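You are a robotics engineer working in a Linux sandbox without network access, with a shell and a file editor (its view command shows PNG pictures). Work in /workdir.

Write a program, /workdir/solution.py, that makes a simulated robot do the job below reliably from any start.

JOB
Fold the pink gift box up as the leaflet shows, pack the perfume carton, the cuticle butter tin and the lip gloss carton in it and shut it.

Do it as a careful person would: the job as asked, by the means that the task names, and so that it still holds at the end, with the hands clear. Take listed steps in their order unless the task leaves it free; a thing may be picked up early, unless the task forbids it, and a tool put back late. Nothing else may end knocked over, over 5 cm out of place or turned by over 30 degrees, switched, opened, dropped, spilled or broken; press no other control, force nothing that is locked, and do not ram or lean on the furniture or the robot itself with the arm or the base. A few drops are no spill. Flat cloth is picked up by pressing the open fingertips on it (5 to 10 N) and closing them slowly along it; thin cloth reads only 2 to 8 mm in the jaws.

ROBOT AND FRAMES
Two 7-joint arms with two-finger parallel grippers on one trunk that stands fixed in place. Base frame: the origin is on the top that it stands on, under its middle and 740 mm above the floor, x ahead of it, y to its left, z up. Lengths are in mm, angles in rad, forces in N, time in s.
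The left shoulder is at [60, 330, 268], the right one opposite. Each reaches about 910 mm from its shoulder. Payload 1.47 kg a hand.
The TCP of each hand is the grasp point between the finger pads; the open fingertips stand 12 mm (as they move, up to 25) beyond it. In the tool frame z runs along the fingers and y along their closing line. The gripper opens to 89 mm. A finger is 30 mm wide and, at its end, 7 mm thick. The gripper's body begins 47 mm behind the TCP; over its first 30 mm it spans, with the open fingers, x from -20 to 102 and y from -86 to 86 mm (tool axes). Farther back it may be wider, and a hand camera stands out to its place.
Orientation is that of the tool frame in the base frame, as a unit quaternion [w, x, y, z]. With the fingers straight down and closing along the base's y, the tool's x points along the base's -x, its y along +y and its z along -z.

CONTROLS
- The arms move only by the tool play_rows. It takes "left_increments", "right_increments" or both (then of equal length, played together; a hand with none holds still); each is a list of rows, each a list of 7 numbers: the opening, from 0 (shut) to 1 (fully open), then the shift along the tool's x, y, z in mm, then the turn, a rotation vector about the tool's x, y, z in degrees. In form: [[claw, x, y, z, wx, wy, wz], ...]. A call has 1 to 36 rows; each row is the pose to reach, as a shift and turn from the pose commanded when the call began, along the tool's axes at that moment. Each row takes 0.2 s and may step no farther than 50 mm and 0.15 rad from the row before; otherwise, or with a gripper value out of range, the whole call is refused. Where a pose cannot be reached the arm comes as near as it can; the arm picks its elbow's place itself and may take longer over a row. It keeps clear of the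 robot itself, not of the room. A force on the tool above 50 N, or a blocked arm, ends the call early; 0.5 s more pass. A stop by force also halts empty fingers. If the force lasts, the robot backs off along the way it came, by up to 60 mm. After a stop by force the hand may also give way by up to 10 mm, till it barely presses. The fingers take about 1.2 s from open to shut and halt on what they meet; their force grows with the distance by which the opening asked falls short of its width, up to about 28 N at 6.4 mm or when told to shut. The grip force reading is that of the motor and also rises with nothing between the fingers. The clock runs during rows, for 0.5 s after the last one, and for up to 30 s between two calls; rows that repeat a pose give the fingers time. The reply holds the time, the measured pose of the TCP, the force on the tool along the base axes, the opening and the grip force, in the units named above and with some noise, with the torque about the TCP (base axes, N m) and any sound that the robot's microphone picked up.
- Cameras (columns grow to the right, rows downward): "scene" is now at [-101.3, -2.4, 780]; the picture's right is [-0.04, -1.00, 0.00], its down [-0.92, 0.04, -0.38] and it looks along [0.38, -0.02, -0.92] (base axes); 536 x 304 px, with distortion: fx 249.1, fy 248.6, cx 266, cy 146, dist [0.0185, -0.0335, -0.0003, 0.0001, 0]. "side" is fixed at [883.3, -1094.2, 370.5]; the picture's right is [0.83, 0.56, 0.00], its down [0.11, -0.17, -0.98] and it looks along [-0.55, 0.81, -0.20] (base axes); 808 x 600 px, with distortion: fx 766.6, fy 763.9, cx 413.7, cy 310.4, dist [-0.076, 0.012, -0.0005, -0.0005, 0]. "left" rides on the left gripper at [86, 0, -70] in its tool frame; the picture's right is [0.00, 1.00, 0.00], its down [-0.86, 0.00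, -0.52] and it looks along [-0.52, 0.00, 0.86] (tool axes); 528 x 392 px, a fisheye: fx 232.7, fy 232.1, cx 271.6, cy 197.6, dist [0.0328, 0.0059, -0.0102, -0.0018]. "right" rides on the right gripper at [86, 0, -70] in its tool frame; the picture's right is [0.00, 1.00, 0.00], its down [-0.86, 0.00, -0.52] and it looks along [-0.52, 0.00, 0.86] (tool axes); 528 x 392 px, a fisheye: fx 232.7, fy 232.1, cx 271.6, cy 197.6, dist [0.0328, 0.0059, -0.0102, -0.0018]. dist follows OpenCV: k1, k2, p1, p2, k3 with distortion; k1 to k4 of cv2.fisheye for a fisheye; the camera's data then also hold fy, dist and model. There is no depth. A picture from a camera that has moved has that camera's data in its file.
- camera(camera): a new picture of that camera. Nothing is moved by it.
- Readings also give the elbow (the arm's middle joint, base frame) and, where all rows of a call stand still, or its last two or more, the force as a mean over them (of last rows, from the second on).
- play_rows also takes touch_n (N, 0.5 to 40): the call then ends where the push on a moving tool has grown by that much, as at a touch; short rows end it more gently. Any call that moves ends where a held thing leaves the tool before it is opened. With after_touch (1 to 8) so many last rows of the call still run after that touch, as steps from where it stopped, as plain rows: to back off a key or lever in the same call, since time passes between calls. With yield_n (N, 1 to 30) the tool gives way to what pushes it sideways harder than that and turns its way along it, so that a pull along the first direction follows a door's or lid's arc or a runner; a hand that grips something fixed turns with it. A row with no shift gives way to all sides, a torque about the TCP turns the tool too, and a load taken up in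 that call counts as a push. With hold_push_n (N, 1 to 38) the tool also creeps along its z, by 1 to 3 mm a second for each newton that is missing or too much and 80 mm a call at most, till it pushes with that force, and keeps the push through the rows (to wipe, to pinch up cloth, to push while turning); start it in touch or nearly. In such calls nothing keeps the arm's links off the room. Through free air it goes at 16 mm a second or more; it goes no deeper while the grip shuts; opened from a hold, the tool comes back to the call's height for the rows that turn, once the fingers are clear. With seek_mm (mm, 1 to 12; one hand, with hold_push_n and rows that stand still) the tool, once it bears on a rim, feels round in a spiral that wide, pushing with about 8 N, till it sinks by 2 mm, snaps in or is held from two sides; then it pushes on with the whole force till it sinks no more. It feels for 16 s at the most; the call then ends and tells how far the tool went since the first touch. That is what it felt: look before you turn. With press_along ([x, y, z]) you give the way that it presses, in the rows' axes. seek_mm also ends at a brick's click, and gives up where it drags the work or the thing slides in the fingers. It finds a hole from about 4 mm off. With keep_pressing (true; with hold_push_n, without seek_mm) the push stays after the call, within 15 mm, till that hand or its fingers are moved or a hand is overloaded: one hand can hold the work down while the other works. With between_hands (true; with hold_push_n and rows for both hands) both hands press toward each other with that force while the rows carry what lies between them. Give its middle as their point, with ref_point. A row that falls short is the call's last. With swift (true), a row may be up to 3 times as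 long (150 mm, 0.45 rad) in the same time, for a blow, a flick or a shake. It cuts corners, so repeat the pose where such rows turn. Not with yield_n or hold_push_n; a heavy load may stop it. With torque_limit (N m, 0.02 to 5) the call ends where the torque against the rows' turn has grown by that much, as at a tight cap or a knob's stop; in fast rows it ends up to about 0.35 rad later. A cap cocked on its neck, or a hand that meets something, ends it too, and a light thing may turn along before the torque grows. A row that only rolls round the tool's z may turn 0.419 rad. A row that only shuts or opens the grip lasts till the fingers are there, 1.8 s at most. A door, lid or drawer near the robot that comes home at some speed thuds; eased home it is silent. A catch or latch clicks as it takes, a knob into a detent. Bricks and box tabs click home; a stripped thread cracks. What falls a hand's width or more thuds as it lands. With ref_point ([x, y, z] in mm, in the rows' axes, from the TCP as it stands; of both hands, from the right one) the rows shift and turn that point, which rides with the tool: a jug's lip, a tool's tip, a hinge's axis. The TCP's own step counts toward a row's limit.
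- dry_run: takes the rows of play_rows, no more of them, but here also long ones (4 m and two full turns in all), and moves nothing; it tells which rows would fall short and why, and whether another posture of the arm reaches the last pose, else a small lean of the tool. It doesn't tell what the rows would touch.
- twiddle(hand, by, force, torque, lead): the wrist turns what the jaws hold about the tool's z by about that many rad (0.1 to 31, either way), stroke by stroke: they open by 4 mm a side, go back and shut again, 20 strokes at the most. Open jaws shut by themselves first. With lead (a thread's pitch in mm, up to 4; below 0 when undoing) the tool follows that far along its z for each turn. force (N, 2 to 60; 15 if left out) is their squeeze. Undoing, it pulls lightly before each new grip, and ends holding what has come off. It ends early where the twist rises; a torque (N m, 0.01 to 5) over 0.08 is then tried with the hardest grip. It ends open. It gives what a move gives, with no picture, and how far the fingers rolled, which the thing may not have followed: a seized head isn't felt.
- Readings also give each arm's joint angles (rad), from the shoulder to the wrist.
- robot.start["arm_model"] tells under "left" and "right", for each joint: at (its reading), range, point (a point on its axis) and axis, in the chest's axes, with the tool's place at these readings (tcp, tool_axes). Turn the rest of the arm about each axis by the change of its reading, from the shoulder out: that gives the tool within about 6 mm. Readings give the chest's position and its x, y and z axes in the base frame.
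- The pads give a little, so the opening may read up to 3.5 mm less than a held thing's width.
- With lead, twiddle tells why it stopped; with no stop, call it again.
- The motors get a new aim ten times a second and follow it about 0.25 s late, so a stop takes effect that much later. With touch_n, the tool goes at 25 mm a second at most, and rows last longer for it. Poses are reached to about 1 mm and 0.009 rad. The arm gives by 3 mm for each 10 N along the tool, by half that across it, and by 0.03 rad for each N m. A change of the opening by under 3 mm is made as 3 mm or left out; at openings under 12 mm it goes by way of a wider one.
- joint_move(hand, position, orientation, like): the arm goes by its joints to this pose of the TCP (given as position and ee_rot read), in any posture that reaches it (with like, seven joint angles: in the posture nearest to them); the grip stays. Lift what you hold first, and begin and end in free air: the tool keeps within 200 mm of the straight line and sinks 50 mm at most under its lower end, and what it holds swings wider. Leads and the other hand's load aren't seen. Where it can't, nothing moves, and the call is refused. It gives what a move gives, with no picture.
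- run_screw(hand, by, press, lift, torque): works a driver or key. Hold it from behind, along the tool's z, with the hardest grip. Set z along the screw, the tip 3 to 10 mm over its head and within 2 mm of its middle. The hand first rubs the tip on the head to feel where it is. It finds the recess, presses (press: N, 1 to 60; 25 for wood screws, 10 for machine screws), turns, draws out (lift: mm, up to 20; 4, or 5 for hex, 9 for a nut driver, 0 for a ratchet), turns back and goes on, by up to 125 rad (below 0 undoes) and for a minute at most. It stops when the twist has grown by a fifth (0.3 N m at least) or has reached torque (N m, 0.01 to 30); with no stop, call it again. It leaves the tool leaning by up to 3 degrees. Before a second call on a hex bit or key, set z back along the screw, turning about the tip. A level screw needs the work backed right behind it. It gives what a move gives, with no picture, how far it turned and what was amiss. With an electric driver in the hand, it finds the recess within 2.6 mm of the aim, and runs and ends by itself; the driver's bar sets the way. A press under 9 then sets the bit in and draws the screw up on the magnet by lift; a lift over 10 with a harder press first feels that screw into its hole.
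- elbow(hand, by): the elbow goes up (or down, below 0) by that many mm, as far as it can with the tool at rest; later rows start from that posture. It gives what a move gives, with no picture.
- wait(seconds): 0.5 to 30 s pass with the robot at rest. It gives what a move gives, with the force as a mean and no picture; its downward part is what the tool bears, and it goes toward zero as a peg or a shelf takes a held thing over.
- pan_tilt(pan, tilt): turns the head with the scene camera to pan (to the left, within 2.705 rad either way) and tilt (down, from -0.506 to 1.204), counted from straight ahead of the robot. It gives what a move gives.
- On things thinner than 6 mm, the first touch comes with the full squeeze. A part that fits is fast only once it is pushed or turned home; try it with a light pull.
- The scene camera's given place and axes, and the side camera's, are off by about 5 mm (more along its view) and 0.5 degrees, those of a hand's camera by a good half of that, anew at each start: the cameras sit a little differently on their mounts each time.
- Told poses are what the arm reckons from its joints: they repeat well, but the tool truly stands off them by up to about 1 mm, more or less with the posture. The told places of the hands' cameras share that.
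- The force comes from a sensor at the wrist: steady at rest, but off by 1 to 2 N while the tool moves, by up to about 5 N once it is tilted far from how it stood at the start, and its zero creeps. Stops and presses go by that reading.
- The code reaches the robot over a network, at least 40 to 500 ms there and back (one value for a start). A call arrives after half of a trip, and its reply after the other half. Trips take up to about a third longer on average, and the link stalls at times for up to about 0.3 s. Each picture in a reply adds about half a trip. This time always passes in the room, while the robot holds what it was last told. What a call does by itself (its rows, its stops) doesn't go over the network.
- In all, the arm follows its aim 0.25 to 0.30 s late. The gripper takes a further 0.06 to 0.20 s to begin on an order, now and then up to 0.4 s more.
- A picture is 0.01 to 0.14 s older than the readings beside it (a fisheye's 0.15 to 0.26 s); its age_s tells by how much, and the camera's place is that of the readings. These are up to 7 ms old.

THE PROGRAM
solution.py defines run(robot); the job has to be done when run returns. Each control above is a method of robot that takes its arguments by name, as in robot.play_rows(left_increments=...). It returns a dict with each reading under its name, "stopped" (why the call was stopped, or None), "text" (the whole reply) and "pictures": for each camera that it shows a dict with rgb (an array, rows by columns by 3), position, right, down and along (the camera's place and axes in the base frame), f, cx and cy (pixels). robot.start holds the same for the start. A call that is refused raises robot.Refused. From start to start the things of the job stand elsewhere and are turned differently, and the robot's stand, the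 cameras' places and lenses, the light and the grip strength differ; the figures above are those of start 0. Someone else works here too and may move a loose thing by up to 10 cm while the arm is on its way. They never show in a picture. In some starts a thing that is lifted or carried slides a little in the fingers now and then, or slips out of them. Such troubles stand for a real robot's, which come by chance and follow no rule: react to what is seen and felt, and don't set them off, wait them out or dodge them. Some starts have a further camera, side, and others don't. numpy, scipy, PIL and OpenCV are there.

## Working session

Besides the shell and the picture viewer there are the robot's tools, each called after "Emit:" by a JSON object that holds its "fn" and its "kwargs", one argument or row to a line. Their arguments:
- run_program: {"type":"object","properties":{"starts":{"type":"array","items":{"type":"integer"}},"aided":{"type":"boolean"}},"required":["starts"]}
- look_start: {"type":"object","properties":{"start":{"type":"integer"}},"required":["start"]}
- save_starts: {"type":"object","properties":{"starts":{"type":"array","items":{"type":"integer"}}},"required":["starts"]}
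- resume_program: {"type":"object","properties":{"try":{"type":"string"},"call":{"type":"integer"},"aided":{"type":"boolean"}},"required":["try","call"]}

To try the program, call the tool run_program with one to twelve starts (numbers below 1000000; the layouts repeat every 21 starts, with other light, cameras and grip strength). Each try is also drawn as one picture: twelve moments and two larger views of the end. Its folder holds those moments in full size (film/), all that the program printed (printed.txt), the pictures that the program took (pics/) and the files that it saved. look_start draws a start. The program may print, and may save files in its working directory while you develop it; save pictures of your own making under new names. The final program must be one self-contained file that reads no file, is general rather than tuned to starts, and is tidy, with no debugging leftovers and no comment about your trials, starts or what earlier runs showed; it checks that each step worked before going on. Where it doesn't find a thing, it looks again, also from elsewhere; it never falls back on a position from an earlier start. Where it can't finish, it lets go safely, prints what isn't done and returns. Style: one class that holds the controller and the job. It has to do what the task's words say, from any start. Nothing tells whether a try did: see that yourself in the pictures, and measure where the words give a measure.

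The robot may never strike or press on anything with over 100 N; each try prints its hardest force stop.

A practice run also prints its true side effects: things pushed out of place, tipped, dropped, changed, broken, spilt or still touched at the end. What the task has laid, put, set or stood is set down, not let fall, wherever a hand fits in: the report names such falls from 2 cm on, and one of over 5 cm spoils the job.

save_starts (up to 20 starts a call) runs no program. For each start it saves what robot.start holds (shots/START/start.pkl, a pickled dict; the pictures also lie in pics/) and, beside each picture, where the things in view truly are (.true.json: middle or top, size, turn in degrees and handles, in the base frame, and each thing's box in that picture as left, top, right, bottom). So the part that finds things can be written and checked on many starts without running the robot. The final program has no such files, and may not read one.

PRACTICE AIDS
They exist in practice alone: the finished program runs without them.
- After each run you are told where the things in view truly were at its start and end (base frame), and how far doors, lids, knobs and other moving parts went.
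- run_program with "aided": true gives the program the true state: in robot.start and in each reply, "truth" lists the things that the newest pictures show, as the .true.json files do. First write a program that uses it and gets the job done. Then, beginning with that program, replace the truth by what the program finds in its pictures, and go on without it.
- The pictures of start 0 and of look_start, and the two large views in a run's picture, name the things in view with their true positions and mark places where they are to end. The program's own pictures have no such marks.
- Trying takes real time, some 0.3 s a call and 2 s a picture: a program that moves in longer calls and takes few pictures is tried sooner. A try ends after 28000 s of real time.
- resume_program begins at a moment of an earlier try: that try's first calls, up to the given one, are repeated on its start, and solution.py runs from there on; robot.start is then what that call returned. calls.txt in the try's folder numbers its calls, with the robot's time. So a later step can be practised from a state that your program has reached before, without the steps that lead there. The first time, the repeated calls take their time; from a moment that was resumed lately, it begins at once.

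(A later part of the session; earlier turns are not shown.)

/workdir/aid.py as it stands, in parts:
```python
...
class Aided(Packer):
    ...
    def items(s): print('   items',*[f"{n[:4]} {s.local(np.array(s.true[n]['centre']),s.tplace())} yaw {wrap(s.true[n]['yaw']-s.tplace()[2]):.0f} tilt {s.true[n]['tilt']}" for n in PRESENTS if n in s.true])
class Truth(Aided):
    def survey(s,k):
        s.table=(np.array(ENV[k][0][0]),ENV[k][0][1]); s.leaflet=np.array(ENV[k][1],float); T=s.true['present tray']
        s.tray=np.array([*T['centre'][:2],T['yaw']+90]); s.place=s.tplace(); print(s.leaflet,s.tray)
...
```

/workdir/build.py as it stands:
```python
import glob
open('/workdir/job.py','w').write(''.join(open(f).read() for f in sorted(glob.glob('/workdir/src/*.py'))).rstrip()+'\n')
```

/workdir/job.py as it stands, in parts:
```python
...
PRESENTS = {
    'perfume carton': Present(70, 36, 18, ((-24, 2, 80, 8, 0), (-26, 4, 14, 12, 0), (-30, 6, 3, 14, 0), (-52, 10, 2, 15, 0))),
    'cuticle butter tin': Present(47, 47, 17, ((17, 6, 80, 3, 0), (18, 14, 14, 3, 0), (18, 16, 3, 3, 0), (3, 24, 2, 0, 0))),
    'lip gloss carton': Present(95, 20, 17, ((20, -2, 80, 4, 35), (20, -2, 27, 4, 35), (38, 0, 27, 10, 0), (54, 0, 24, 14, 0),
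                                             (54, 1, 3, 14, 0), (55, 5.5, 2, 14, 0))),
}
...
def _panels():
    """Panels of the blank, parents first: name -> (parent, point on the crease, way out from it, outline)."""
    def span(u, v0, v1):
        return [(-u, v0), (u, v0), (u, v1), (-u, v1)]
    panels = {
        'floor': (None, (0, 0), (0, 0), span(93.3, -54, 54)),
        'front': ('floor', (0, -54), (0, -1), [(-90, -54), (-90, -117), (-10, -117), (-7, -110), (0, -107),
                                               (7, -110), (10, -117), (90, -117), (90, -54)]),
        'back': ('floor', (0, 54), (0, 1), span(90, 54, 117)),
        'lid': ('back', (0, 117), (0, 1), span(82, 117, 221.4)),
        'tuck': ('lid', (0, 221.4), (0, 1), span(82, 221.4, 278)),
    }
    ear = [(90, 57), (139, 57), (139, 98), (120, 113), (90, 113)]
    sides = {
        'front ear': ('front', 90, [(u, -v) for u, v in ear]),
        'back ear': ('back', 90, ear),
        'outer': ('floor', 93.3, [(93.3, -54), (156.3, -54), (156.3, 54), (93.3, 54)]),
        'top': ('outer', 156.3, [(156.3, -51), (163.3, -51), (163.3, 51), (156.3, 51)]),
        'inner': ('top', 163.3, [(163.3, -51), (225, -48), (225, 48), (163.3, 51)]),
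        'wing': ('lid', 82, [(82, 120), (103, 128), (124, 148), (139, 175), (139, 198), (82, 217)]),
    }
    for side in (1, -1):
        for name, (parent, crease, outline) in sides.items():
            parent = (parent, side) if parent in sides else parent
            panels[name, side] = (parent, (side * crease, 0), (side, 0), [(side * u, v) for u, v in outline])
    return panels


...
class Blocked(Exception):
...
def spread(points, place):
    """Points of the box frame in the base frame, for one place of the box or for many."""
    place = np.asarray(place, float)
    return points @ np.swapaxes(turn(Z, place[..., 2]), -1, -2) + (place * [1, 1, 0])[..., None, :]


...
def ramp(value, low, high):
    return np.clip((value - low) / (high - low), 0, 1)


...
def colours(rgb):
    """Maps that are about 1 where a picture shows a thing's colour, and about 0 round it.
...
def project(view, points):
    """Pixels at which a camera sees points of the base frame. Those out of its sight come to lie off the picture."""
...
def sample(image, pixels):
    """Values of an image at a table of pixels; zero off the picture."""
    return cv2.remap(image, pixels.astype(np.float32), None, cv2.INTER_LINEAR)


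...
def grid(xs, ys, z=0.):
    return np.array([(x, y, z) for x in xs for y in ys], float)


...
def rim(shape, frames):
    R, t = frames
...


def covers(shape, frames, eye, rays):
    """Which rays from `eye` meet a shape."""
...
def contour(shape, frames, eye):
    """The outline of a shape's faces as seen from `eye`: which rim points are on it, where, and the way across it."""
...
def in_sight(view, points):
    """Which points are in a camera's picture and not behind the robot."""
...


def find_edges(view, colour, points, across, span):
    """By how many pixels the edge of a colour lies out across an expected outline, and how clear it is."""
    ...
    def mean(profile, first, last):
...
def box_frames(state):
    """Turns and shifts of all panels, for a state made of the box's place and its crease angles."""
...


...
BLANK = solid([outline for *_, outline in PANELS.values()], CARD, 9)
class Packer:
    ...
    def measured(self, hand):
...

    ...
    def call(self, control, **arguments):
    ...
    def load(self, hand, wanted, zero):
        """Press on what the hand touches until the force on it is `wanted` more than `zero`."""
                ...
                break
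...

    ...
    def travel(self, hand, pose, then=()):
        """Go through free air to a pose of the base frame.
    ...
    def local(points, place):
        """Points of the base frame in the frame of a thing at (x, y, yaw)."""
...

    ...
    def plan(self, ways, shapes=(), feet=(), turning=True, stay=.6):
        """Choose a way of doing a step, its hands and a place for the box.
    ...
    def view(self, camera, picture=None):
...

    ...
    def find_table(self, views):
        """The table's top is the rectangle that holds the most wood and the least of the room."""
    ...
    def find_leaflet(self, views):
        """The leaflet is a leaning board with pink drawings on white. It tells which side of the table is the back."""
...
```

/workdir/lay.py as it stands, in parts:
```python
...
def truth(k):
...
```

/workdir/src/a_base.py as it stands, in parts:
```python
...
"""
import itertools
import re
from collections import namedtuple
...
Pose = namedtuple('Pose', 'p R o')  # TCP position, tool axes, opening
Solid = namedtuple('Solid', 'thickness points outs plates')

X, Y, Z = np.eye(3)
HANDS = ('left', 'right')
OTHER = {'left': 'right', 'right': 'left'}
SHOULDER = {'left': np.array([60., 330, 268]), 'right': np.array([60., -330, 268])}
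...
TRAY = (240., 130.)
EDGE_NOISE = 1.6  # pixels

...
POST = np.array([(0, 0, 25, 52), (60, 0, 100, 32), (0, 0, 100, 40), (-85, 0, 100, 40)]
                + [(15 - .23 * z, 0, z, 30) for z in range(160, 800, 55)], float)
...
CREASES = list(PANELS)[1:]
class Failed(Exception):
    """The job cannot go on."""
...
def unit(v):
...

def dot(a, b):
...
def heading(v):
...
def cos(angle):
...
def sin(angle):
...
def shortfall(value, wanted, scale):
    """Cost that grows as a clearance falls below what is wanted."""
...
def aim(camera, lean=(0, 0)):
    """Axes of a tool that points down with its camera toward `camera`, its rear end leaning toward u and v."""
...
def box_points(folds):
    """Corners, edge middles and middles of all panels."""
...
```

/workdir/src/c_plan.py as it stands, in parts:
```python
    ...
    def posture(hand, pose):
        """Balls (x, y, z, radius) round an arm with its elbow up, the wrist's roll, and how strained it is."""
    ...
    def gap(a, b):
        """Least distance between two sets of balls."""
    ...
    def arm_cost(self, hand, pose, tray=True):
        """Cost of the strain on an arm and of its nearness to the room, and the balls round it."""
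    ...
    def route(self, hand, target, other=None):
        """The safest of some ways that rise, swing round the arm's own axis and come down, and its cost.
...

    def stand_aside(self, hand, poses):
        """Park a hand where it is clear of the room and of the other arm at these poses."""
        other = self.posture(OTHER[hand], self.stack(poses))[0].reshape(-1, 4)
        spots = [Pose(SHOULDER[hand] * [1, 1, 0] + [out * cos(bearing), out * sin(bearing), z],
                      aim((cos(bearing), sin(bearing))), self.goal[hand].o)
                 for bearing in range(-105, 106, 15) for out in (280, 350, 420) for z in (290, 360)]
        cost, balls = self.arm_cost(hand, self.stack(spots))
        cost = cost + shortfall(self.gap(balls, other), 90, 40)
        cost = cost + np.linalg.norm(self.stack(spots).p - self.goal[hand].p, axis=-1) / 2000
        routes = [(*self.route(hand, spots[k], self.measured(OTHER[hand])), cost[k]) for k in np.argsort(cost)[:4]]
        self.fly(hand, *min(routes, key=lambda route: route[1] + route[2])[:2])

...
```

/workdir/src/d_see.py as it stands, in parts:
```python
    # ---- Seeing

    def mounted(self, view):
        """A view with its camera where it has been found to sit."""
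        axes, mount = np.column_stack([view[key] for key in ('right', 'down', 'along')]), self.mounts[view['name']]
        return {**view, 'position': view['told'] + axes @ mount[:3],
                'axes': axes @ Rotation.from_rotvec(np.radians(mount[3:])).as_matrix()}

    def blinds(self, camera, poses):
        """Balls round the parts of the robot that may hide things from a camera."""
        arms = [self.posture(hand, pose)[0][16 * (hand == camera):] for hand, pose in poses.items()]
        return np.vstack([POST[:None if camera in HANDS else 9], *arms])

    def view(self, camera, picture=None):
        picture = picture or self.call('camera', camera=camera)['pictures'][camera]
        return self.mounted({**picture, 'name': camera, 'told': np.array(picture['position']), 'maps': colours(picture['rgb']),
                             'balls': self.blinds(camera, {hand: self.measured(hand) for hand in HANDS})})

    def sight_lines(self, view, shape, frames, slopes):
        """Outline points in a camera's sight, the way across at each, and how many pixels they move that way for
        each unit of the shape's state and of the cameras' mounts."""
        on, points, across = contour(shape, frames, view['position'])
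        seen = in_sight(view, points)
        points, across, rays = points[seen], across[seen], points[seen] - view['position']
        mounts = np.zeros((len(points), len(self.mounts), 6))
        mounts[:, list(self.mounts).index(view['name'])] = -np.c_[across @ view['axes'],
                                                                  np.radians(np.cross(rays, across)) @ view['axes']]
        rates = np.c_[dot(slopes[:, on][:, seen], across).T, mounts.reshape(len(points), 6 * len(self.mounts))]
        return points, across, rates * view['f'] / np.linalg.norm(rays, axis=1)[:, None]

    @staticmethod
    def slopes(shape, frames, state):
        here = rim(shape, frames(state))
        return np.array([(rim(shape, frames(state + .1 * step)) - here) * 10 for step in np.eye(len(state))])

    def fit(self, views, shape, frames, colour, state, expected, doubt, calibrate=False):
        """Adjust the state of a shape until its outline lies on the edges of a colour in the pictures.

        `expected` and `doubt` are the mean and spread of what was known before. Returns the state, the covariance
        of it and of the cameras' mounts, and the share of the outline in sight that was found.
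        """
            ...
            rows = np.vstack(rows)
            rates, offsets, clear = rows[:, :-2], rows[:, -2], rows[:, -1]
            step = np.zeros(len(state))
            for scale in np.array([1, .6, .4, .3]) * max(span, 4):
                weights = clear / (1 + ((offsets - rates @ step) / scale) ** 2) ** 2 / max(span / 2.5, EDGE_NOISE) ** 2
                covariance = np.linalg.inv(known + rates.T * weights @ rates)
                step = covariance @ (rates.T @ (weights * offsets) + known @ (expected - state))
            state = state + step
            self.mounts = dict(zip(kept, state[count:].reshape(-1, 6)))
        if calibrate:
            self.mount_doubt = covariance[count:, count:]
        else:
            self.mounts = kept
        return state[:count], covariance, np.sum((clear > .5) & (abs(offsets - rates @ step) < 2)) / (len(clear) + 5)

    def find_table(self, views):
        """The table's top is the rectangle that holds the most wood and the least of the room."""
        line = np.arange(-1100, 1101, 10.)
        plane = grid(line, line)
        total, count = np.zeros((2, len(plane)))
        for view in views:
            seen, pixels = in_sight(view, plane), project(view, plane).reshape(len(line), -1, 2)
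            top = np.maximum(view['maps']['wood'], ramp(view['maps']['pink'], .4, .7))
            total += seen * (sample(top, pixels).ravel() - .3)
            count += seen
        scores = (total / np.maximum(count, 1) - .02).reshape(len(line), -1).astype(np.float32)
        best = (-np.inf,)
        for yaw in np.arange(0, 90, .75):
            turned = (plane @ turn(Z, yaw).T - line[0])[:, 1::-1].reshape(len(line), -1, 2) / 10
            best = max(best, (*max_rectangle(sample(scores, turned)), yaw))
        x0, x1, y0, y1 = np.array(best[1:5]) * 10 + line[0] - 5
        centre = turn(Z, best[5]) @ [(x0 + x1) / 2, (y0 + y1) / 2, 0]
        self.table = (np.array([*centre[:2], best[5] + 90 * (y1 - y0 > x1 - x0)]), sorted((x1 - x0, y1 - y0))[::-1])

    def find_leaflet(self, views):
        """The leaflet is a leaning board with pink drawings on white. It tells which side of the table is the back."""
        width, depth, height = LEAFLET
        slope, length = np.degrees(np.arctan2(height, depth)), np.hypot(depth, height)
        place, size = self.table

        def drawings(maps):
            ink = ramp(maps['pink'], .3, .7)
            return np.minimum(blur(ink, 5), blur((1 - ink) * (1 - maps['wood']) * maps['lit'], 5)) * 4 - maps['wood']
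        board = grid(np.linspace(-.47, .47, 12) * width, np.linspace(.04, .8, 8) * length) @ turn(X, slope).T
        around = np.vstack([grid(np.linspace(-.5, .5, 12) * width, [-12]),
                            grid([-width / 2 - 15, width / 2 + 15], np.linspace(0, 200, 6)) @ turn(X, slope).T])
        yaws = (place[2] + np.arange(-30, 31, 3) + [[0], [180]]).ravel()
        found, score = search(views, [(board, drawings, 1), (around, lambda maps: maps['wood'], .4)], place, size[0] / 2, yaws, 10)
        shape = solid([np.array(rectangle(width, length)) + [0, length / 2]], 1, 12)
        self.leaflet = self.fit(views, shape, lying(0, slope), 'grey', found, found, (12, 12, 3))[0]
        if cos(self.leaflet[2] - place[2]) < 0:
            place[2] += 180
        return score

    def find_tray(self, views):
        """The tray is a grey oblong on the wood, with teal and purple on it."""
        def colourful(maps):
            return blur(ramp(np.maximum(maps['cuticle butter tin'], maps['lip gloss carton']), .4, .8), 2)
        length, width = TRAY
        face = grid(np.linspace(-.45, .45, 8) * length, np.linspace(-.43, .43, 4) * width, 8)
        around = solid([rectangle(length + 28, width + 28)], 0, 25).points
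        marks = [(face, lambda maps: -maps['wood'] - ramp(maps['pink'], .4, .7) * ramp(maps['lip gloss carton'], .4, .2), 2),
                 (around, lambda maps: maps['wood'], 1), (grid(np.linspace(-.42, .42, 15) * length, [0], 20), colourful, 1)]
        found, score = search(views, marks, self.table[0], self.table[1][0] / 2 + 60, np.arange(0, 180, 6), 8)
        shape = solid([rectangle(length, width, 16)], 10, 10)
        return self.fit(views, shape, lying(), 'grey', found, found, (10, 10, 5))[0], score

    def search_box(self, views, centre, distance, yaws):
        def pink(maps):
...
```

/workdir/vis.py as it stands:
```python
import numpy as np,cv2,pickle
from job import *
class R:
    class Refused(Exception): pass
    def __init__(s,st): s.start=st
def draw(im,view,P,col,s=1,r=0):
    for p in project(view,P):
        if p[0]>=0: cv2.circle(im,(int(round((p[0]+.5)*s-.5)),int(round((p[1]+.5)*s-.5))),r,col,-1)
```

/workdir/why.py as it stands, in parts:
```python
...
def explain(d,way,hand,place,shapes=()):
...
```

```bash
cd /workdir
python - <<'E'
s=open('src/a_base.py').read()
i=s.index("        'front': ('floor'"); j=s.index("        'back': (")
s=s[:i]+"        'front': ('floor', (0, -54), (0, -1), span(90, -117, -54)),\n"+s[j:]
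open('src/a_base.py','w').write(s)
E
python build.py; cat > t.py <<'E'
import sys,time
from vis import *
from lay import truth
np.set_printoptions(precision=1,suppress=True,linewidth=200)
env={}
for k in range(20):
    st=pickle.load(open(f'shots/{k}/start.pkl','rb')); d=Packer(R(st)); T=truth(k)
    views=[d.view(c,st['pictures'][c]) for c in ('scene','left','right')]
    d.find_table(views[:1]); d.find_leaflet(views); p,(l,w)=d.table
    Tr=T['present tray']; tray=np.array([*Tr['centre'][:2],Tr['yaw']+90.]); s=np.sign(d.local(tray*[1,1,0],p)[0])
    c=spread(np.array([[s*(l/2-610),-w/2+400,0]]),p)[0]; B=T['pink gift box']
    env[k]=dict(table=(np.array([*c[:2],p[2]]),(1220,800)),leaflet=d.leaflet,tray=tray,place=np.array([*B['centre'][:2],B['yaw']],float),presents={n:(*T[n]['centre'][:2],T[n]['foot_top_z'][1],T[n]['yaw']) for n in PRESENTS if n in T})
pickle.dump(env,open('v/env.pkl','wb'))
E
python t.py; cat > offline.py <<'E'
import pickle,numpy as np
from job import *
from vis import R
ENV=pickle.load(open('/workdir/v/env.pkl','rb'))
class Stop(Exception): pass
class Off(Packer):
    def note(s,*a): pass
    def prepare(s,ways,shapes=(),**o): s.args=(ways,shapes,o); raise Stop
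def make(k):
    d=Off(R(pickle.load(open(f'/workdir/shots/{k}/start.pkl','rb'))))
    for n,v in ENV[k].items(): setattr(d,n,v)
    return d
def ways(d,f,*a):
    try: f(*a)
    except Stop: return d.args
E
cat > t.py <<'E'
from offline import *
import time
np.set_printoptions(precision=1,suppress=True,linewidth=200)
for k in (2,7,12,18,0,8,6):
    d=make(k); w,sh,o=ways(d,d.fold_front); d.carry_plan=lambda *a:(0,None); p0=d.place.copy(); out=[]
    for dy in range(-165,181,30) if k in(2,7) else (-120,-90,-60,-30,0,30,60,90,120):
        d.place=p0+[0,0,dy]; r=d.plan(w,sh,turning=False,stay=0); out.append(f'{dy}:{r[0]:.1f}({r[3][0]:.0f},{r[3][1]:.0f})')
    print(k,p0,*out)
E
time python t.py
```

```text
2 [ 100. -158.  -94.] -165:2.3(260,175) -135:0.7(185,0) -105:5.2(160,-125) -75:22.5(160,-175) -45:28.7(135,-25) -15:50.4(110,25) 15:39.1(285,200) 45:25.8(210,100) 75:27.1(185,125) 105:1.5(210,100) 135:0.5(185,-25) 165:2.7(160,-50)
7 [  42. -169.  -84.] -165:2.9(410,150) -135:2.1(335,100) -105:18.6(310,150) -75:28.4(135,-75) -45:7.7(360,175) -15:1.6(310,100) 15:3.9(385,150) 45:8.5(310,100) 75:3.7(310,75) 105:1.2(185,25) 135:1.6(435,125) 165:2.5(310,125)
12 [ 119. -155.  -71.] -120:12.9(310,175) -90:13.6(560,200) -60:4.3(460,200) -30:3.1(385,175) 0:1.1(360,175) 30:13.0(385,150) 60:5.6(310,125) 90:1.0(210,100) 120:1.1(260,150)
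18 [  55. -163.  -84.] -120:2.2(610,-25) -90:1.4(610,0) -60:1.9(610,100) -30:4.8(585,-150) 0:2.1(560,75) 30:4.0(610,-325) 60:1.3(610,-125) 90:2.7(585,25) 120:28.4(560,100)
0 [ 195. -210.   90.] -120:89.3(235,-175) -90:35.2(235,-375) -60:8.8(185,-475) -30:27.2(185,-175) 0:19.2(195,-210) 30:3.7(195,-210) 60:0.6(210,-100) 90:3.1(260,-50) 120:5.1(235,-75)
8 [162.  44.  72.] -120:19.2(185,-25) -90:11.3(210,150) -60:0.5(210,25) -30:0.4(160,0) 0:10.4(160,0) 30:8.8(160,50) 60:1.0(160,25) 90:1.0(185,-25) 120:9.5(210,-25)
6 [ 144. -140.   71.] -120:210.0(135,-225) -90:85.6(135,-75) -60:110.7(144,-140) -30:0.8(235,225) 0:9.4(185,-125) 30:5.7(210,-150) 60:2.5(235,-150) 90:1.2(185,-125) 120:19.7(210,-175)
real	0m7.370s
user	0m7.089s
sys	0m0.464s
```

```bash
cd /workdir; cat why.py
```

```text
from offline import *
def arm_terms(d,hand,pose):
    balls,roll,strain=d.posture(hand,pose); c,r=balls[:-4,:3],balls[:-4,3]
    return dict(p=pose.p,strain=round(float(strain),1),roll=int(roll),wall=int((d.margins(c)[1]-r).min()),leaf=int((d.off_leaflet(c)-r).min()),post=int(d.gap(balls[:-4],POST)),own=int(d.gap(balls[:16],balls[-7:])),tray=int((d.off_tray(c)-r).min()),cost=round(float(d.arm_cost(hand,pose)[0]),1)),balls
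def explain(d,way,hand,place,shapes=()):
    place=np.array(place,float); pts=np.vstack([box_points(d.folds)]+[box_points({**d.folds,**s}) for s in shapes]); floor=np.array([(u,v,0) for u in(-75,75) for v in(-40,40)],float); w=spread(pts,place)
    print('box',d.box_cost(pts,floor,place[None]),'feet',np.minimum(*d.margins(spread(floor,place))).min().round(),'wall',d.margins(w)[1].min().round(),'leaf',d.off_leaflet(w).min().round(),'tray',d.off_tray(w).min().round())
    hb=None
    if way.get('hold'): t,hb=arm_terms(d,OTHER[hand],placed(way['hold'],place)); print(' hold',t)
    W=way['work']
    for k in sorted(set(np.linspace(0,len(W)-1,6).round().astype(int))):
        P=placed(W[k],place); t,b=arm_terms(d,hand,P); print(' ',k,t,'gap',hb is not None and (int(min(d.gap(b[13:],hb),d.gap(b,hb[13:]))),int(d.gap(b[:13],hb[:13]))),'edge',int(np.minimum(*d.margins(P.p))))
def ways_of(d,f,*a):
    got=[]
    def prep(ways,shapes=(),**o): got.extend([ways,shapes]); raise Stop
    d.prepare=prep
    try: f(*a)
    except Stop: pass
    return got
def from_log(name,run,call=-1):
    d=make(9); d.restore(name); d.reading=[l for l in pickle.load(open(f'runs/{run}/log.pkl','rb')) if 'left_position' in l][call]
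    d.goal={h:d.measured(h) for h in HANDS}; return d
def show_route(d,hand,target,other=None):
    way,c=d.route(hand,target,other); print('cost',c)
    ob=other and d.posture(OTHER[hand],other)[0]
    for P in way: t,b=arm_terms(d,hand,P); print(t,other and int(d.gap(b,ob)))
```

```bash
cd /workdir; cat > t.py <<'E'
from why import *
np.set_printoptions(precision=0,suppress=True,linewidth=200)
for k,dy in ((0,0),(8,0),(2,15),(2,-15)):
    d=make(k); w,sh,o=ways(d,d.fold_front); d.carry_plan=lambda *a:(0,None); d.place=d.place+[0,0,dy]
    r=d.plan(w,sh,turning=False,stay=0); print(k,d.table,d.leaflet,r[0],r[1]['tag'],r[2],r[3]); explain(d,r[1],r[2],r[3],sh)
E
time python t.py
```

```text
0 (array([ -50., -123.,   88.]), (1220, 800)) [-103. -169.   85.] 19.21965479620633 (1, array([-1., -0., -0.])) right [ 195. -210.   90.]
box [1.] feet 109.0 wall 306.0 leaf 16.0 tray 94.0
 hold {'p': array([ 170., -143.,   26.]), 'strain': 0.5, 'roll': -5, 'wall': 121, 'leaf': 217, 'post': 57, 'own': 250, 'tray': 173, 'cost': 0.6}
  0 {'p': array([ 334., -160.,   27.]), 'strain': 0.0, 'roll': -31, 'wall': 299, 'leaf': 273, 'post': 216, 'own': 203, 'tray': 220, 'cost': 0.0} gap (51, 63) edge 14
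  1 {'p': array([ 324., -240.,   27.]), 'strain': 0.0, 'roll': -18, 'wall': 286, 'leaf': 261, 'post': 247, 'own': 155, 'tray': 297, 'cost': 0.0} gap (78, 82) edge 22
  2 {'p': array([ 270., -240.,   72.]), 'strain': 2.2, 'roll': -23, 'wall': 234, 'leaf': 247, 'post': 237, 'own': 108, 'tray': 307, 'cost': 2.2} gap (78, 40) edge 76
  3 {'p': array([ 225., -240.,   50.]), 'strain': 16.1, 'roll': -28, 'wall': 206, 'leaf': 234, 'post': 209, 'own': 70, 'tray': 305, 'cost': 16.1} gap (48, 1) edge 120
8 (array([-85., 135.,  90.]), (1220, 800)) [-139.   96.   88.] 10.418960783847586 (-1, array([-1., -0., -0.])) left [160.   0.  72.]
box [1.] feet 94.0 wall 246.0 leaf 12.0 tray 202.0
 hold {'p': array([115., -56.,  26.]), 'strain': 6.6, 'roll': 130, 'wall': 69, 'leaf': 205, 'post': 9, 'own': 82, 'tray': 436, 'cost': 9.0}
  0 {'p': array([277., -91.,  27.]), 'strain': 0.0, 'roll': 44, 'wall': 328, 'leaf': 196, 'post': 137, 'own': 303, 'tray': 215, 'cost': 0.0} gap (99, 63) edge 38
  1 {'p': array([292., -11.,  27.]), 'strain': 0.0, 'roll': 37, 'wall': 394, 'leaf': 200, 'post': 135, 'own': 286, 'tray': 217, 'cost': 0.0} gap (132, 103) edge 23
  2 {'p': array([240.,   5.,  72.]), 'strain': 0.0, 'roll': 42, 'wall': 373, 'leaf': 197, 'post': 101, 'own': 258, 'tray': 215, 'cost': 0.0} gap (104, 74) edge 74
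  3 {'p': array([198.,  19.,  50.]), 'strain': 0.0, 'roll': 48, 'wall': 371, 'leaf': 195, 'post': 57, 'own': 230, 'tray': 214, 'cost': 0.1} gap (76, 41) edge 117
2 (array([ 320., -177.,  272.]), (1220, 800)) [ 395. -142.  266.] 39.10208116584186 (-1, array([1., 0., 0.])) right [285. 200. -79.]
box [2.] feet 152.0 wall 3.0 leaf 15.0 tray 439.0
 hold {'p': array([297., 271.,  26.]), 'strain': 0.1, 'roll': -104, 'wall': 3, 'leaf': 183, 'post': 202, 'own': 130, 'tray': 672, 'cost': 1.0}
  0 {'p': array([139., 223.,  27.]), 'strain': 0.0, 'roll': 109, 'wall': 149, 'leaf': 278, 'post': 87, 'own': 328, 'tray': 235, 'cost': 9.0} gap (-9, 63) edge 206
  1 {'p': array([165., 146.,  27.]), 'strain': 0.0, 'roll': 113, 'wall': 226, 'leaf': 228, 'post': 71, 'own': 307, 'tray': 232, 'cost': 0.1} gap (58, 82) edge 253
  2 {'p': array([217., 156.,  72.]), 'strain': 0.0, 'roll': 118, 'wall': 217, 'leaf': 201, 'post': 105, 'own': 318, 'tray': 229, 'cost': 0.0} gap (85, 40) edge 274
  3 {'p': array([261., 165.,  50.]), 'strain': 0.0, 'roll': 123, 'wall': 210, 'leaf': 162, 'post': 129, 'own': 323, 'tray': 227, 'cost': 0.0} gap (48, 1) edge 267
2 (array([ 320., -177.,  272.]), (1220, 800)) [ 395. -142.  266.] 50.429294130474815 (1, array([-1., -0., -0.])) left [ 110.   25. -109.]
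box [4.] feet 132.0 wall 175.0 leaf 5.0 tray 289.0
 hold {'p': array([112., -47.,  26.]), 'strain': 4.1, 'roll': 9, 'wall': 402, 'leaf': 244, 'post': 10, 'own': 84, 'tray': 244, 'cost': 6.2}
  0 {'p': array([-38.,  23.,  27.]), 'strain': 0.0, 'roll': -91, 'wall': 23, 'leaf': 395, 'post': -49, 'own': 208, 'tray': 481, 'cost': 40.3} gap (86, 63) edge 47
  1 {'p': array([-2., 95., 27.]), 'strain': 1.3, 'roll': -94, 'wall': -11, 'leaf': 365, 'post': 1, 'own': 129, 'tray': 547, 'cost': 10.6} gap (115, 82) edge 85
  2 {'p': array([49., 78., 72.]), 'strain': 0.1, 'roll': -106, 'wall': -53, 'leaf': 336, 'post': 2, 'own': 138, 'tray': 530, 'cost': 32.2} gap (92, 40) edge 136
  3 {'p': array([91., 63., 50.]), 'strain': 0.0, 'roll': -115, 'wall': -4, 'leaf': 288, 'post': -14, 'own': 156, 'tray': 507, 'cost': 13.3} gap (48, 1) edge 178
real	0m0.914s
user	0m1.018s
sys	0m0.095s
```

```bash
cd /workdir; cut -c1-200 runs/029_start2/printed.txt | head -40; grep -n "hold_push" runs/029_start2/calls.txt | cut -c1-220 | head -20
```

```text
[ 395.7 -145.3  -94. ] [ 177. -548.    7.]
#8 look [ 100. -158.  -94.] 
   ! 10 left hand out of reach, approached as far as the arm can: row 1
== (0, 130) (0, 100) 0 F [ 0.2 -5.2 13.7] -> [-1. 58.  2.]
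   ! 21 left hand out of reach, approached as far as the arm can: row 1
   ! 30 stopped in row 3 (left hand): the held thing left the tool; the commanded pose is now the measured one
== (0, 130) (0, 70) 60 F [-0.2 -4.2 12.8] -> [17.  9. 16.]
== (0, 130) (0, 70) -60 F [ 1.7 -4.7 11.7] -> [-3. 30. -4.]
   ! 49 stopped in row 3 (right hand): the held thing left the tool; the commanded pose is now the measured one
== (112, 130) (0, 40) 60 F [-2.7 -4.2 16. ] -> [-14. -71.  33.]
   ! 51 stopped in row 3 (left hand): the force on the tool passed its limit at 50 N (the readings are from after the stop) (hand on the other arm); the commanded pose is now the
BLOCKED 51 stopped in row 3 (left hand): the force on the tool passed its limit at 50 N (the readings are from after the stop) (hand on the other arm); the commanded pose is now the measured one [[0.5
         ~^^^    drag('right',(112,130),-X,(0,0),60)  File "solution.py", line 8, in drag    ~~~~~~~~^^^^^^^^^^^^^^^^^^^^^^    self.fly(hand, route)
```

```bash
cd /workdir; python - <<'E'
s=open('src/d_see.py').read()
i=s.index("    def find_table")
head='''    # ---- Seeing

    def mounted(self, view, mounts):
        """A view with its camera shifted and turned on its mount."""
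        axes = np.column_stack([view[key] for key in ('right', 'down', 'along')])
        shift, swing = mounts.reshape(-1, 2, 3)[CAMERAS.index(view['name'])]
        return {**view, 'position': view['told'] + axes @ shift,
                'axes': axes @ Rotation.from_rotvec(np.radians(swing)).as_matrix()}

    def blinds(self, camera, poses):
        """Balls round the parts of the robot that may hide things from a camera."""
        arms = [self.posture(hand, pose)[0][16 * (hand == camera):] for hand, pose in poses.items()]
        return np.vstack([POST[:None if camera in HANDS else 9], *arms])

    def view(self, camera, picture=None):
        picture = picture or self.call('camera', camera=camera)['pictures'][camera]
        balls = self.blinds(camera, {hand: self.measured(hand) for hand in HANDS})
        return self.mounted({**picture, 'name': camera, 'told': np.array(picture['position']),
                             'maps': colours(picture['rgb']), 'balls': balls}, self.mounts)

    @staticmethod
    def slopes(shape, frames, state):
        """How a shape's rims move with each number of its state."""
        here = rim(shape, frames(state))
        return np.array([(rim(shape, frames(state + .1 * step)) - here) * 10 for step in np.eye(len(state))])

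    @staticmethod
    def sight_lines(view, shape, frames, slopes):
        """The points of an outline that a camera has in sight, the way across it at each, how far they move that
        way with the shape's state and the cameras' mounts, and the size of a pixel there."""
        on, points, across = contour(shape, frames, view['position'])
        seen = in_sight(view, points)
        points, across, rays = points[seen], across[seen], points[seen] - view['position']
        mounts = np.zeros((len(points), len(CAMERAS), 6))
        mounts[:, CAMERAS.index(view['name'])] = -np.c_[across @ view['axes'], np.radians(np.cross(rays, across)) @ view['axes']]
        rates = np.c_[dot(slopes[:, on][:, seen], across).T, mounts.reshape(len(points), 6 * len(CAMERAS))]
        return points, across, rates, np.linalg.norm(rays, axis=1) / view['f']

    def fit(self, views, shape, frames, colour, state, doubt, expected=None):
        """Adjust the state of a shape until its outline lies on the edges of a colour in the pictures.

        `expected` and `doubt` are the mean and the spread of what was known before.
        """
        count = len(state)
        expected = np.r_[state if expected is None else expected, self.mounts]
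        state = np.r_[state, self.mounts]
        known = np.linalg.inv(block_diag(np.diag(np.square(doubt)), self.mount_doubt))
        for span in (16, 12, 8, 6, 4, 4, 4):
            now, slopes = frames(state[:count]), self.slopes(shape, frames, state[:count])
            rows = [np.zeros((0, len(state) + 3))]
            for view in (self.mounted(view, state[count:]) for view in views):
                points, across, rates, pixel = self.sight_lines(view, shape, now, slopes)
                if len(points):
                    offsets, clear = find_edges(view, colour, points, across, span)
                    rows.append(np.c_[rates, offsets * pixel, clear, np.hypot(pixel * max(span / 3, EDGE_NOISE), MODEL_NOISE)])
            rows = np.vstack(rows)
            rates, (offsets, clear, noise), step = rows[:, :-3], rows[:, -3:].T, np.zeros(len(state))
            for scale in (3, 2, 1.3, 1, 1):
                weights = clear / (1 + ((offsets - rates @ step) / scale / noise) ** 2) ** 2 / noise ** 2
                covariance = np.linalg.inv(known + rates.T * weights @ rates)
                step = covariance @ (rates.T @ (weights * offsets) + known @ (expected - state))
            state = state + step
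        found = np.sum((clear > .5) & (abs(offsets - rates @ step) < noise))
        return Fit(state[:count], state[count:], covariance, found / (len(clear) + 4), len(clear))

    def viewpoints(self, hand, centre):
        """Poses of a hand, beginning with the one that it has, from which its camera may see a spot on the table."""
        poses = [self.goal[hand]]
        for bearing, (out, height, lean), roll in itertools.product(
                range(0, 360, 30), ((50, 200, 0), (70, 320, 0), (170, 270, 10), (260, 230, 25), (150, 430, 0), (280, 400, 15)),
                (-70, 0, 70)):
            away = np.array([cos(bearing), sin(bearing), 0])
            R = aim((cos(bearing + roll), sin(bearing + roll)), away * lean)
            poses.append(Pose(centre * [1, 1, 0] + away * out + Z * height - R @ self.lenses[hand]['position'], R, poses[0].o))
        return poses

    def best_view(self, shape, frames, state, covariance, wanted, taken):
        """Go where a hand's camera best brings the doubt about a shape down to what is wanted, and take a picture."""
        now, slopes, known = frames(state), self.slopes(shape, frames, state), np.linalg.inv(covariance)
        card = spread(box_points(self.folds), self.place)
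        options = []
        for hand in set(HANDS) - self.busy:
            poses, lens = self.viewpoints(hand, rim(shape, now).mean(0)), self.lenses[hand]
            stack = self.stack(poses)
            costs, balls = self.arm_cost(hand, stack)
            costs += shortfall(self.gap(balls, np.c_[card, np.full(len(card), 10)]), 45, 15)
            costs += .3 + np.linalg.norm(stack.p - stack.p[0], axis=1) / 800 + (1 - stack.R[:, :, 0] @ stack.R[0, :, 0]) / 8
            costs[0] = 0
            for k in np.argsort(costs)[:90]:
                eye = poses[k].p + poses[k].R @ lens['position']
                if costs[k] > 3 or any(view['name'] == hand and np.linalg.norm(view['told'] - eye) < 70 for view in taken):
                    continue
                view = {**lens, 'position': eye, 'axes': poses[k].R @ lens['axes'],
                        'balls': self.blinds(hand, {hand: poses[k], OTHER[hand]: self.goal[OTHER[hand]]})}
                *_, rates, pixel = self.sight_lines(view, shape, now, slopes)
                after = np.linalg.inv(known + rates.T * (.5 / np.hypot(pixel * EDGE_NOISE, MODEL_NOISE) ** 2) @ rates)
                excess = np.log(np.maximum(np.sqrt(np.diag(after)) / wanted, .8) / .8).sum()
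                options.append((excess + .5 * costs[k], k, hand, poses[k]))
        for _, k, hand, pose in sorted(options, key=lambda option: option[:3])[:4]:
            with contextlib.suppress(Blocked):
                if k:
                    self.travel(hand, pose)
                return self.view(hand)
        return self.view('scene')

    def scan_creases(self, views, state, expected, doubt):
        """Try all angles for the creases in much doubt, and keep those at which the box covers the most pink."""
        sights, centre = [], rim(BLANK, box_frames(state)).mean(0)
        for view in views:
            ahead = unit(centre - view['position'])
            right = unit(np.cross(ahead, view['axes'][:, 1]))
            points = centre + grid(*[np.sinh(np.linspace(-1.5, 1.5, 70)) * 170] * 2) @ [right, np.cross(ahead, right), Z]
            points = points[in_sight(view, points)]
            if len(points):
                score = (2 * ramp(view['maps']['pink'], .25, .55) - 1) * view['maps']['lit']
                sights.append((view['position'], points - view['position'], sample(score, project(view, points[None]))[0]))

        def merit(trial):
            frames = box_frames(trial)
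            return (sum(score[covers(BLANK, frames, eye, rays)].sum() for eye, rays, score in sights)
                    - 6 * np.log1p(((trial - expected) / doubt) ** 2).sum())
        loose = [k for k in range(3, len(state)) if doubt[k] >= 8]
        for k in loose * min(len(loose), 2):
            angles = np.r_[state[k], expected[k], np.arange(-32, 113, 8)]
            state = max((np.where(np.arange(len(state)) == k, angle, state) for angle in angles), key=merit)
        return state

    def box_state(self):
        return np.r_[self.place, [self.folds[name] for name in CREASES]]

    def expect(self, changes):
        """Note the angle to which each of some creases is being brought, and by how much it may miss that."""
        for name, (angle, doubt) in changes.items():
            self.folds[name] = self.folds[name] if angle is None else angle
            self.doubts[name] = max(doubt, self.doubts.get(name, 0))

    def look(self, within=.7, calibrate=False):
        """Find the box's place and the creases that are in doubt, from as many viewpoints as that takes.

        While the blank is flat, its pictures also tell how the cameras sit on their mounts.
        """
        expected = state = self.box_state()
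        doubt = np.r_[30, 30, 15, [self.doubts.get(name, .2) for name in CREASES]]
        wanted = np.r_[within, within, within / 2, np.where(doubt[3:] > 4, 1.5, np.inf),
                       np.tile([.7, .7, .7, .15, .15, .15], 2) if calibrate else [np.inf] * 12, [np.inf] * 6]
        covariance, views = block_diag(np.diag(doubt ** 2), self.mount_doubt), []
        while len(views) < 7:
            views.append(self.best_view(BLANK, box_frames, state, covariance, wanted, views))
            start = self.scan_creases(views, state, expected, doubt)
            fit = self.fit(views, BLANK, box_frames, 'pink', start, doubt, expected)
            if fit.share < .6:
                start = np.r_[self.search_box(views, state, 140, state[2] + np.arange(-48, 49, 6))[0], start[3:]]
                start = self.scan_creases(views, start, np.r_[start[:3], expected[3:]], doubt)
                fit = max(fit, self.fit(views, BLANK, box_frames, 'pink', start, doubt, np.r_[start[:3], expected[3:]]),
                          key=lambda option: option.share)
            self.note('view', views[-1]['name'], fit)
            if fit.share > .45:
                gain = np.log(np.maximum(np.diag(covariance) / wanted ** 2, 1)
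                              / np.maximum(np.diag(fit.covariance) / wanted ** 2, 1)).sum()
                state, covariance = fit.state, fit.covariance
                self.place = state[:3]
                settled = (np.diag(covariance) < wanted ** 2).all() and len(views) > (doubt[3:].max() >= 8)
                if settled or gain < .5 and len(views) > 2:
                    break
        if fit.share <= .45:
            raise Failed('the box cannot be made out')
        self.note('looked', views, expected, doubt, fit)
        self.folds.update(zip(CREASES, state[3:]))
        self.doubts = {}
        if abs(state[3:]).max() < 1:
            self.mounts, self.mount_doubt = fit.mounts, covariance[len(state):, len(state):]

'''
s=head+s[i:]
s=s.replace("'grey', found, found, (12, 12, 3))[0]","'grey', found, (12, 12, 3)).state").replace("'grey', found, found, (10, 10, 5))[0], score","'grey', found, (10, 10, 5)).state, score")
s+='''    def survey(self):
        """Find the table, the leaflet, the tray and the blank. If one is not seen, the arms move and look again."""
        views = [self.view(camera, self.reading['pictures'][camera]) for camera in CAMERAS]
        for attempt in range(4):
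            for pan in np.radians([-140, -70, 0, 70, 140]):
                self.call('pan_tilt', pan=pan, tilt=1.2)
                views.append(self.view('scene'))
            self.find_table([view for view in views if view['name'] == 'scene'])
            scores = [self.find_leaflet(views), 0, 0]
            self.tray, scores[1] = self.find_tray(views)
            self.place, scores[2] = self.search_box(views, self.table[0], self.table[1][0] / 2, np.arange(0, 360, 6))
            self.note('survey', scores)
            if np.all(np.greater(scores, (.25, .45, .55))):
                break
            for hand in HANDS:
                self.stand_aside(hand, [self.measured(OTHER[hand])], shun=self.goal[hand].p)
                views.append(self.view(hand))
        else:
            raise Failed('the blank, the leaflet or the tray of presents cannot be found')
        self.place = self.fit(views, BLANK, box_frames, 'pink', self.box_state(), [20, 20, 8] + [.1] * len(CREASES)).state[:3]
        self.call('pan_tilt', pan=float(np.radians(heading(self.place - [-160, 0, 0]))), tilt=1.1)
        self.look(calibrate=True)
        views = [self.mounted(view, self.mounts) for view in views]
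        self.find_table([view for view in views if view['name'] == 'scene'])
        self.find_leaflet(views)
        self.tray = self.find_tray(views)[0]

'''
open('src/d_see.py','w').write(s)

s=open('src/a_c_class.py').read()
i=s.index("        self.mounts =")
s=s[:i]+'''        self.doubts = {}  # crease -> by how much its angle may be off until the next look
        self.mounts = np.zeros(6 * len(CAMERAS))  # shift and turn of each camera on its mount
        self.mount_doubt = np.diag(np.repeat([3, .4, 3, .4, 6, .6], 3) ** 2)
        self.lenses = {}  # each hand's camera in the frame of its tool
        for hand in HANDS:
            view, tool = self.view(hand, robot.start['pictures'][hand]), self.goal[hand]
            self.lenses[hand] = {**view, 'position': (view['told'] - tool.p) @ tool.R, 'axes': tool.R.T @ view['axes']}

'''
open('src/a_c_class.py','w').write(s)
s=open('src/a_base.py').read()
s=s.replace("import itertools\n","import contextlib\nimport itertools\n")
s=s.replace("Solid = namedtuple('Solid', 'thickness points outs plates')\n","Solid = namedtuple('Solid', 'thickness points outs plates')\nFit = namedtuple('Fit', 'state mounts covariance share count')  # share: how much of the outline in sight was found\n")
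s=s.replace("OTHER = {","CAMERAS = (*HANDS, 'scene')\nOTHER = {")
s=s.replace("EDGE_NOISE = 1.6  # pixels","EDGE_NOISE, MODEL_NOISE = 1.3, 1.2  # how far a seen edge may be off, in pixels, and a reckoned one, in mm")
open('src/a_base.py','w').write(s)

s=open('src/c_plan.py').read()
s=s.replace('''    def stand_aside(self, hand, poses):
        """Park a hand where it is clear of the room and of the other arm at these poses."""''','''    def stand_aside(self, hand, poses, shun=None):
        """Park a hand where it is clear of the room, of the other arm at these poses and of a spot to `shun`."""''')
s=s.replace('''        routes = [(*self.route(hand, spots[k]''','''        if shun is not None:
            cost = cost + shortfall(np.linalg.norm(self.stack(spots).p - shun, axis=-1), 250, 100)
        routes = [(*self.route(hand, spots[k]''')
open('src/c_plan.py','w').write(s)
E
python build.py; grep -n "def places" -A200 src/c_plan.py | wc -l
```

```text
82
```

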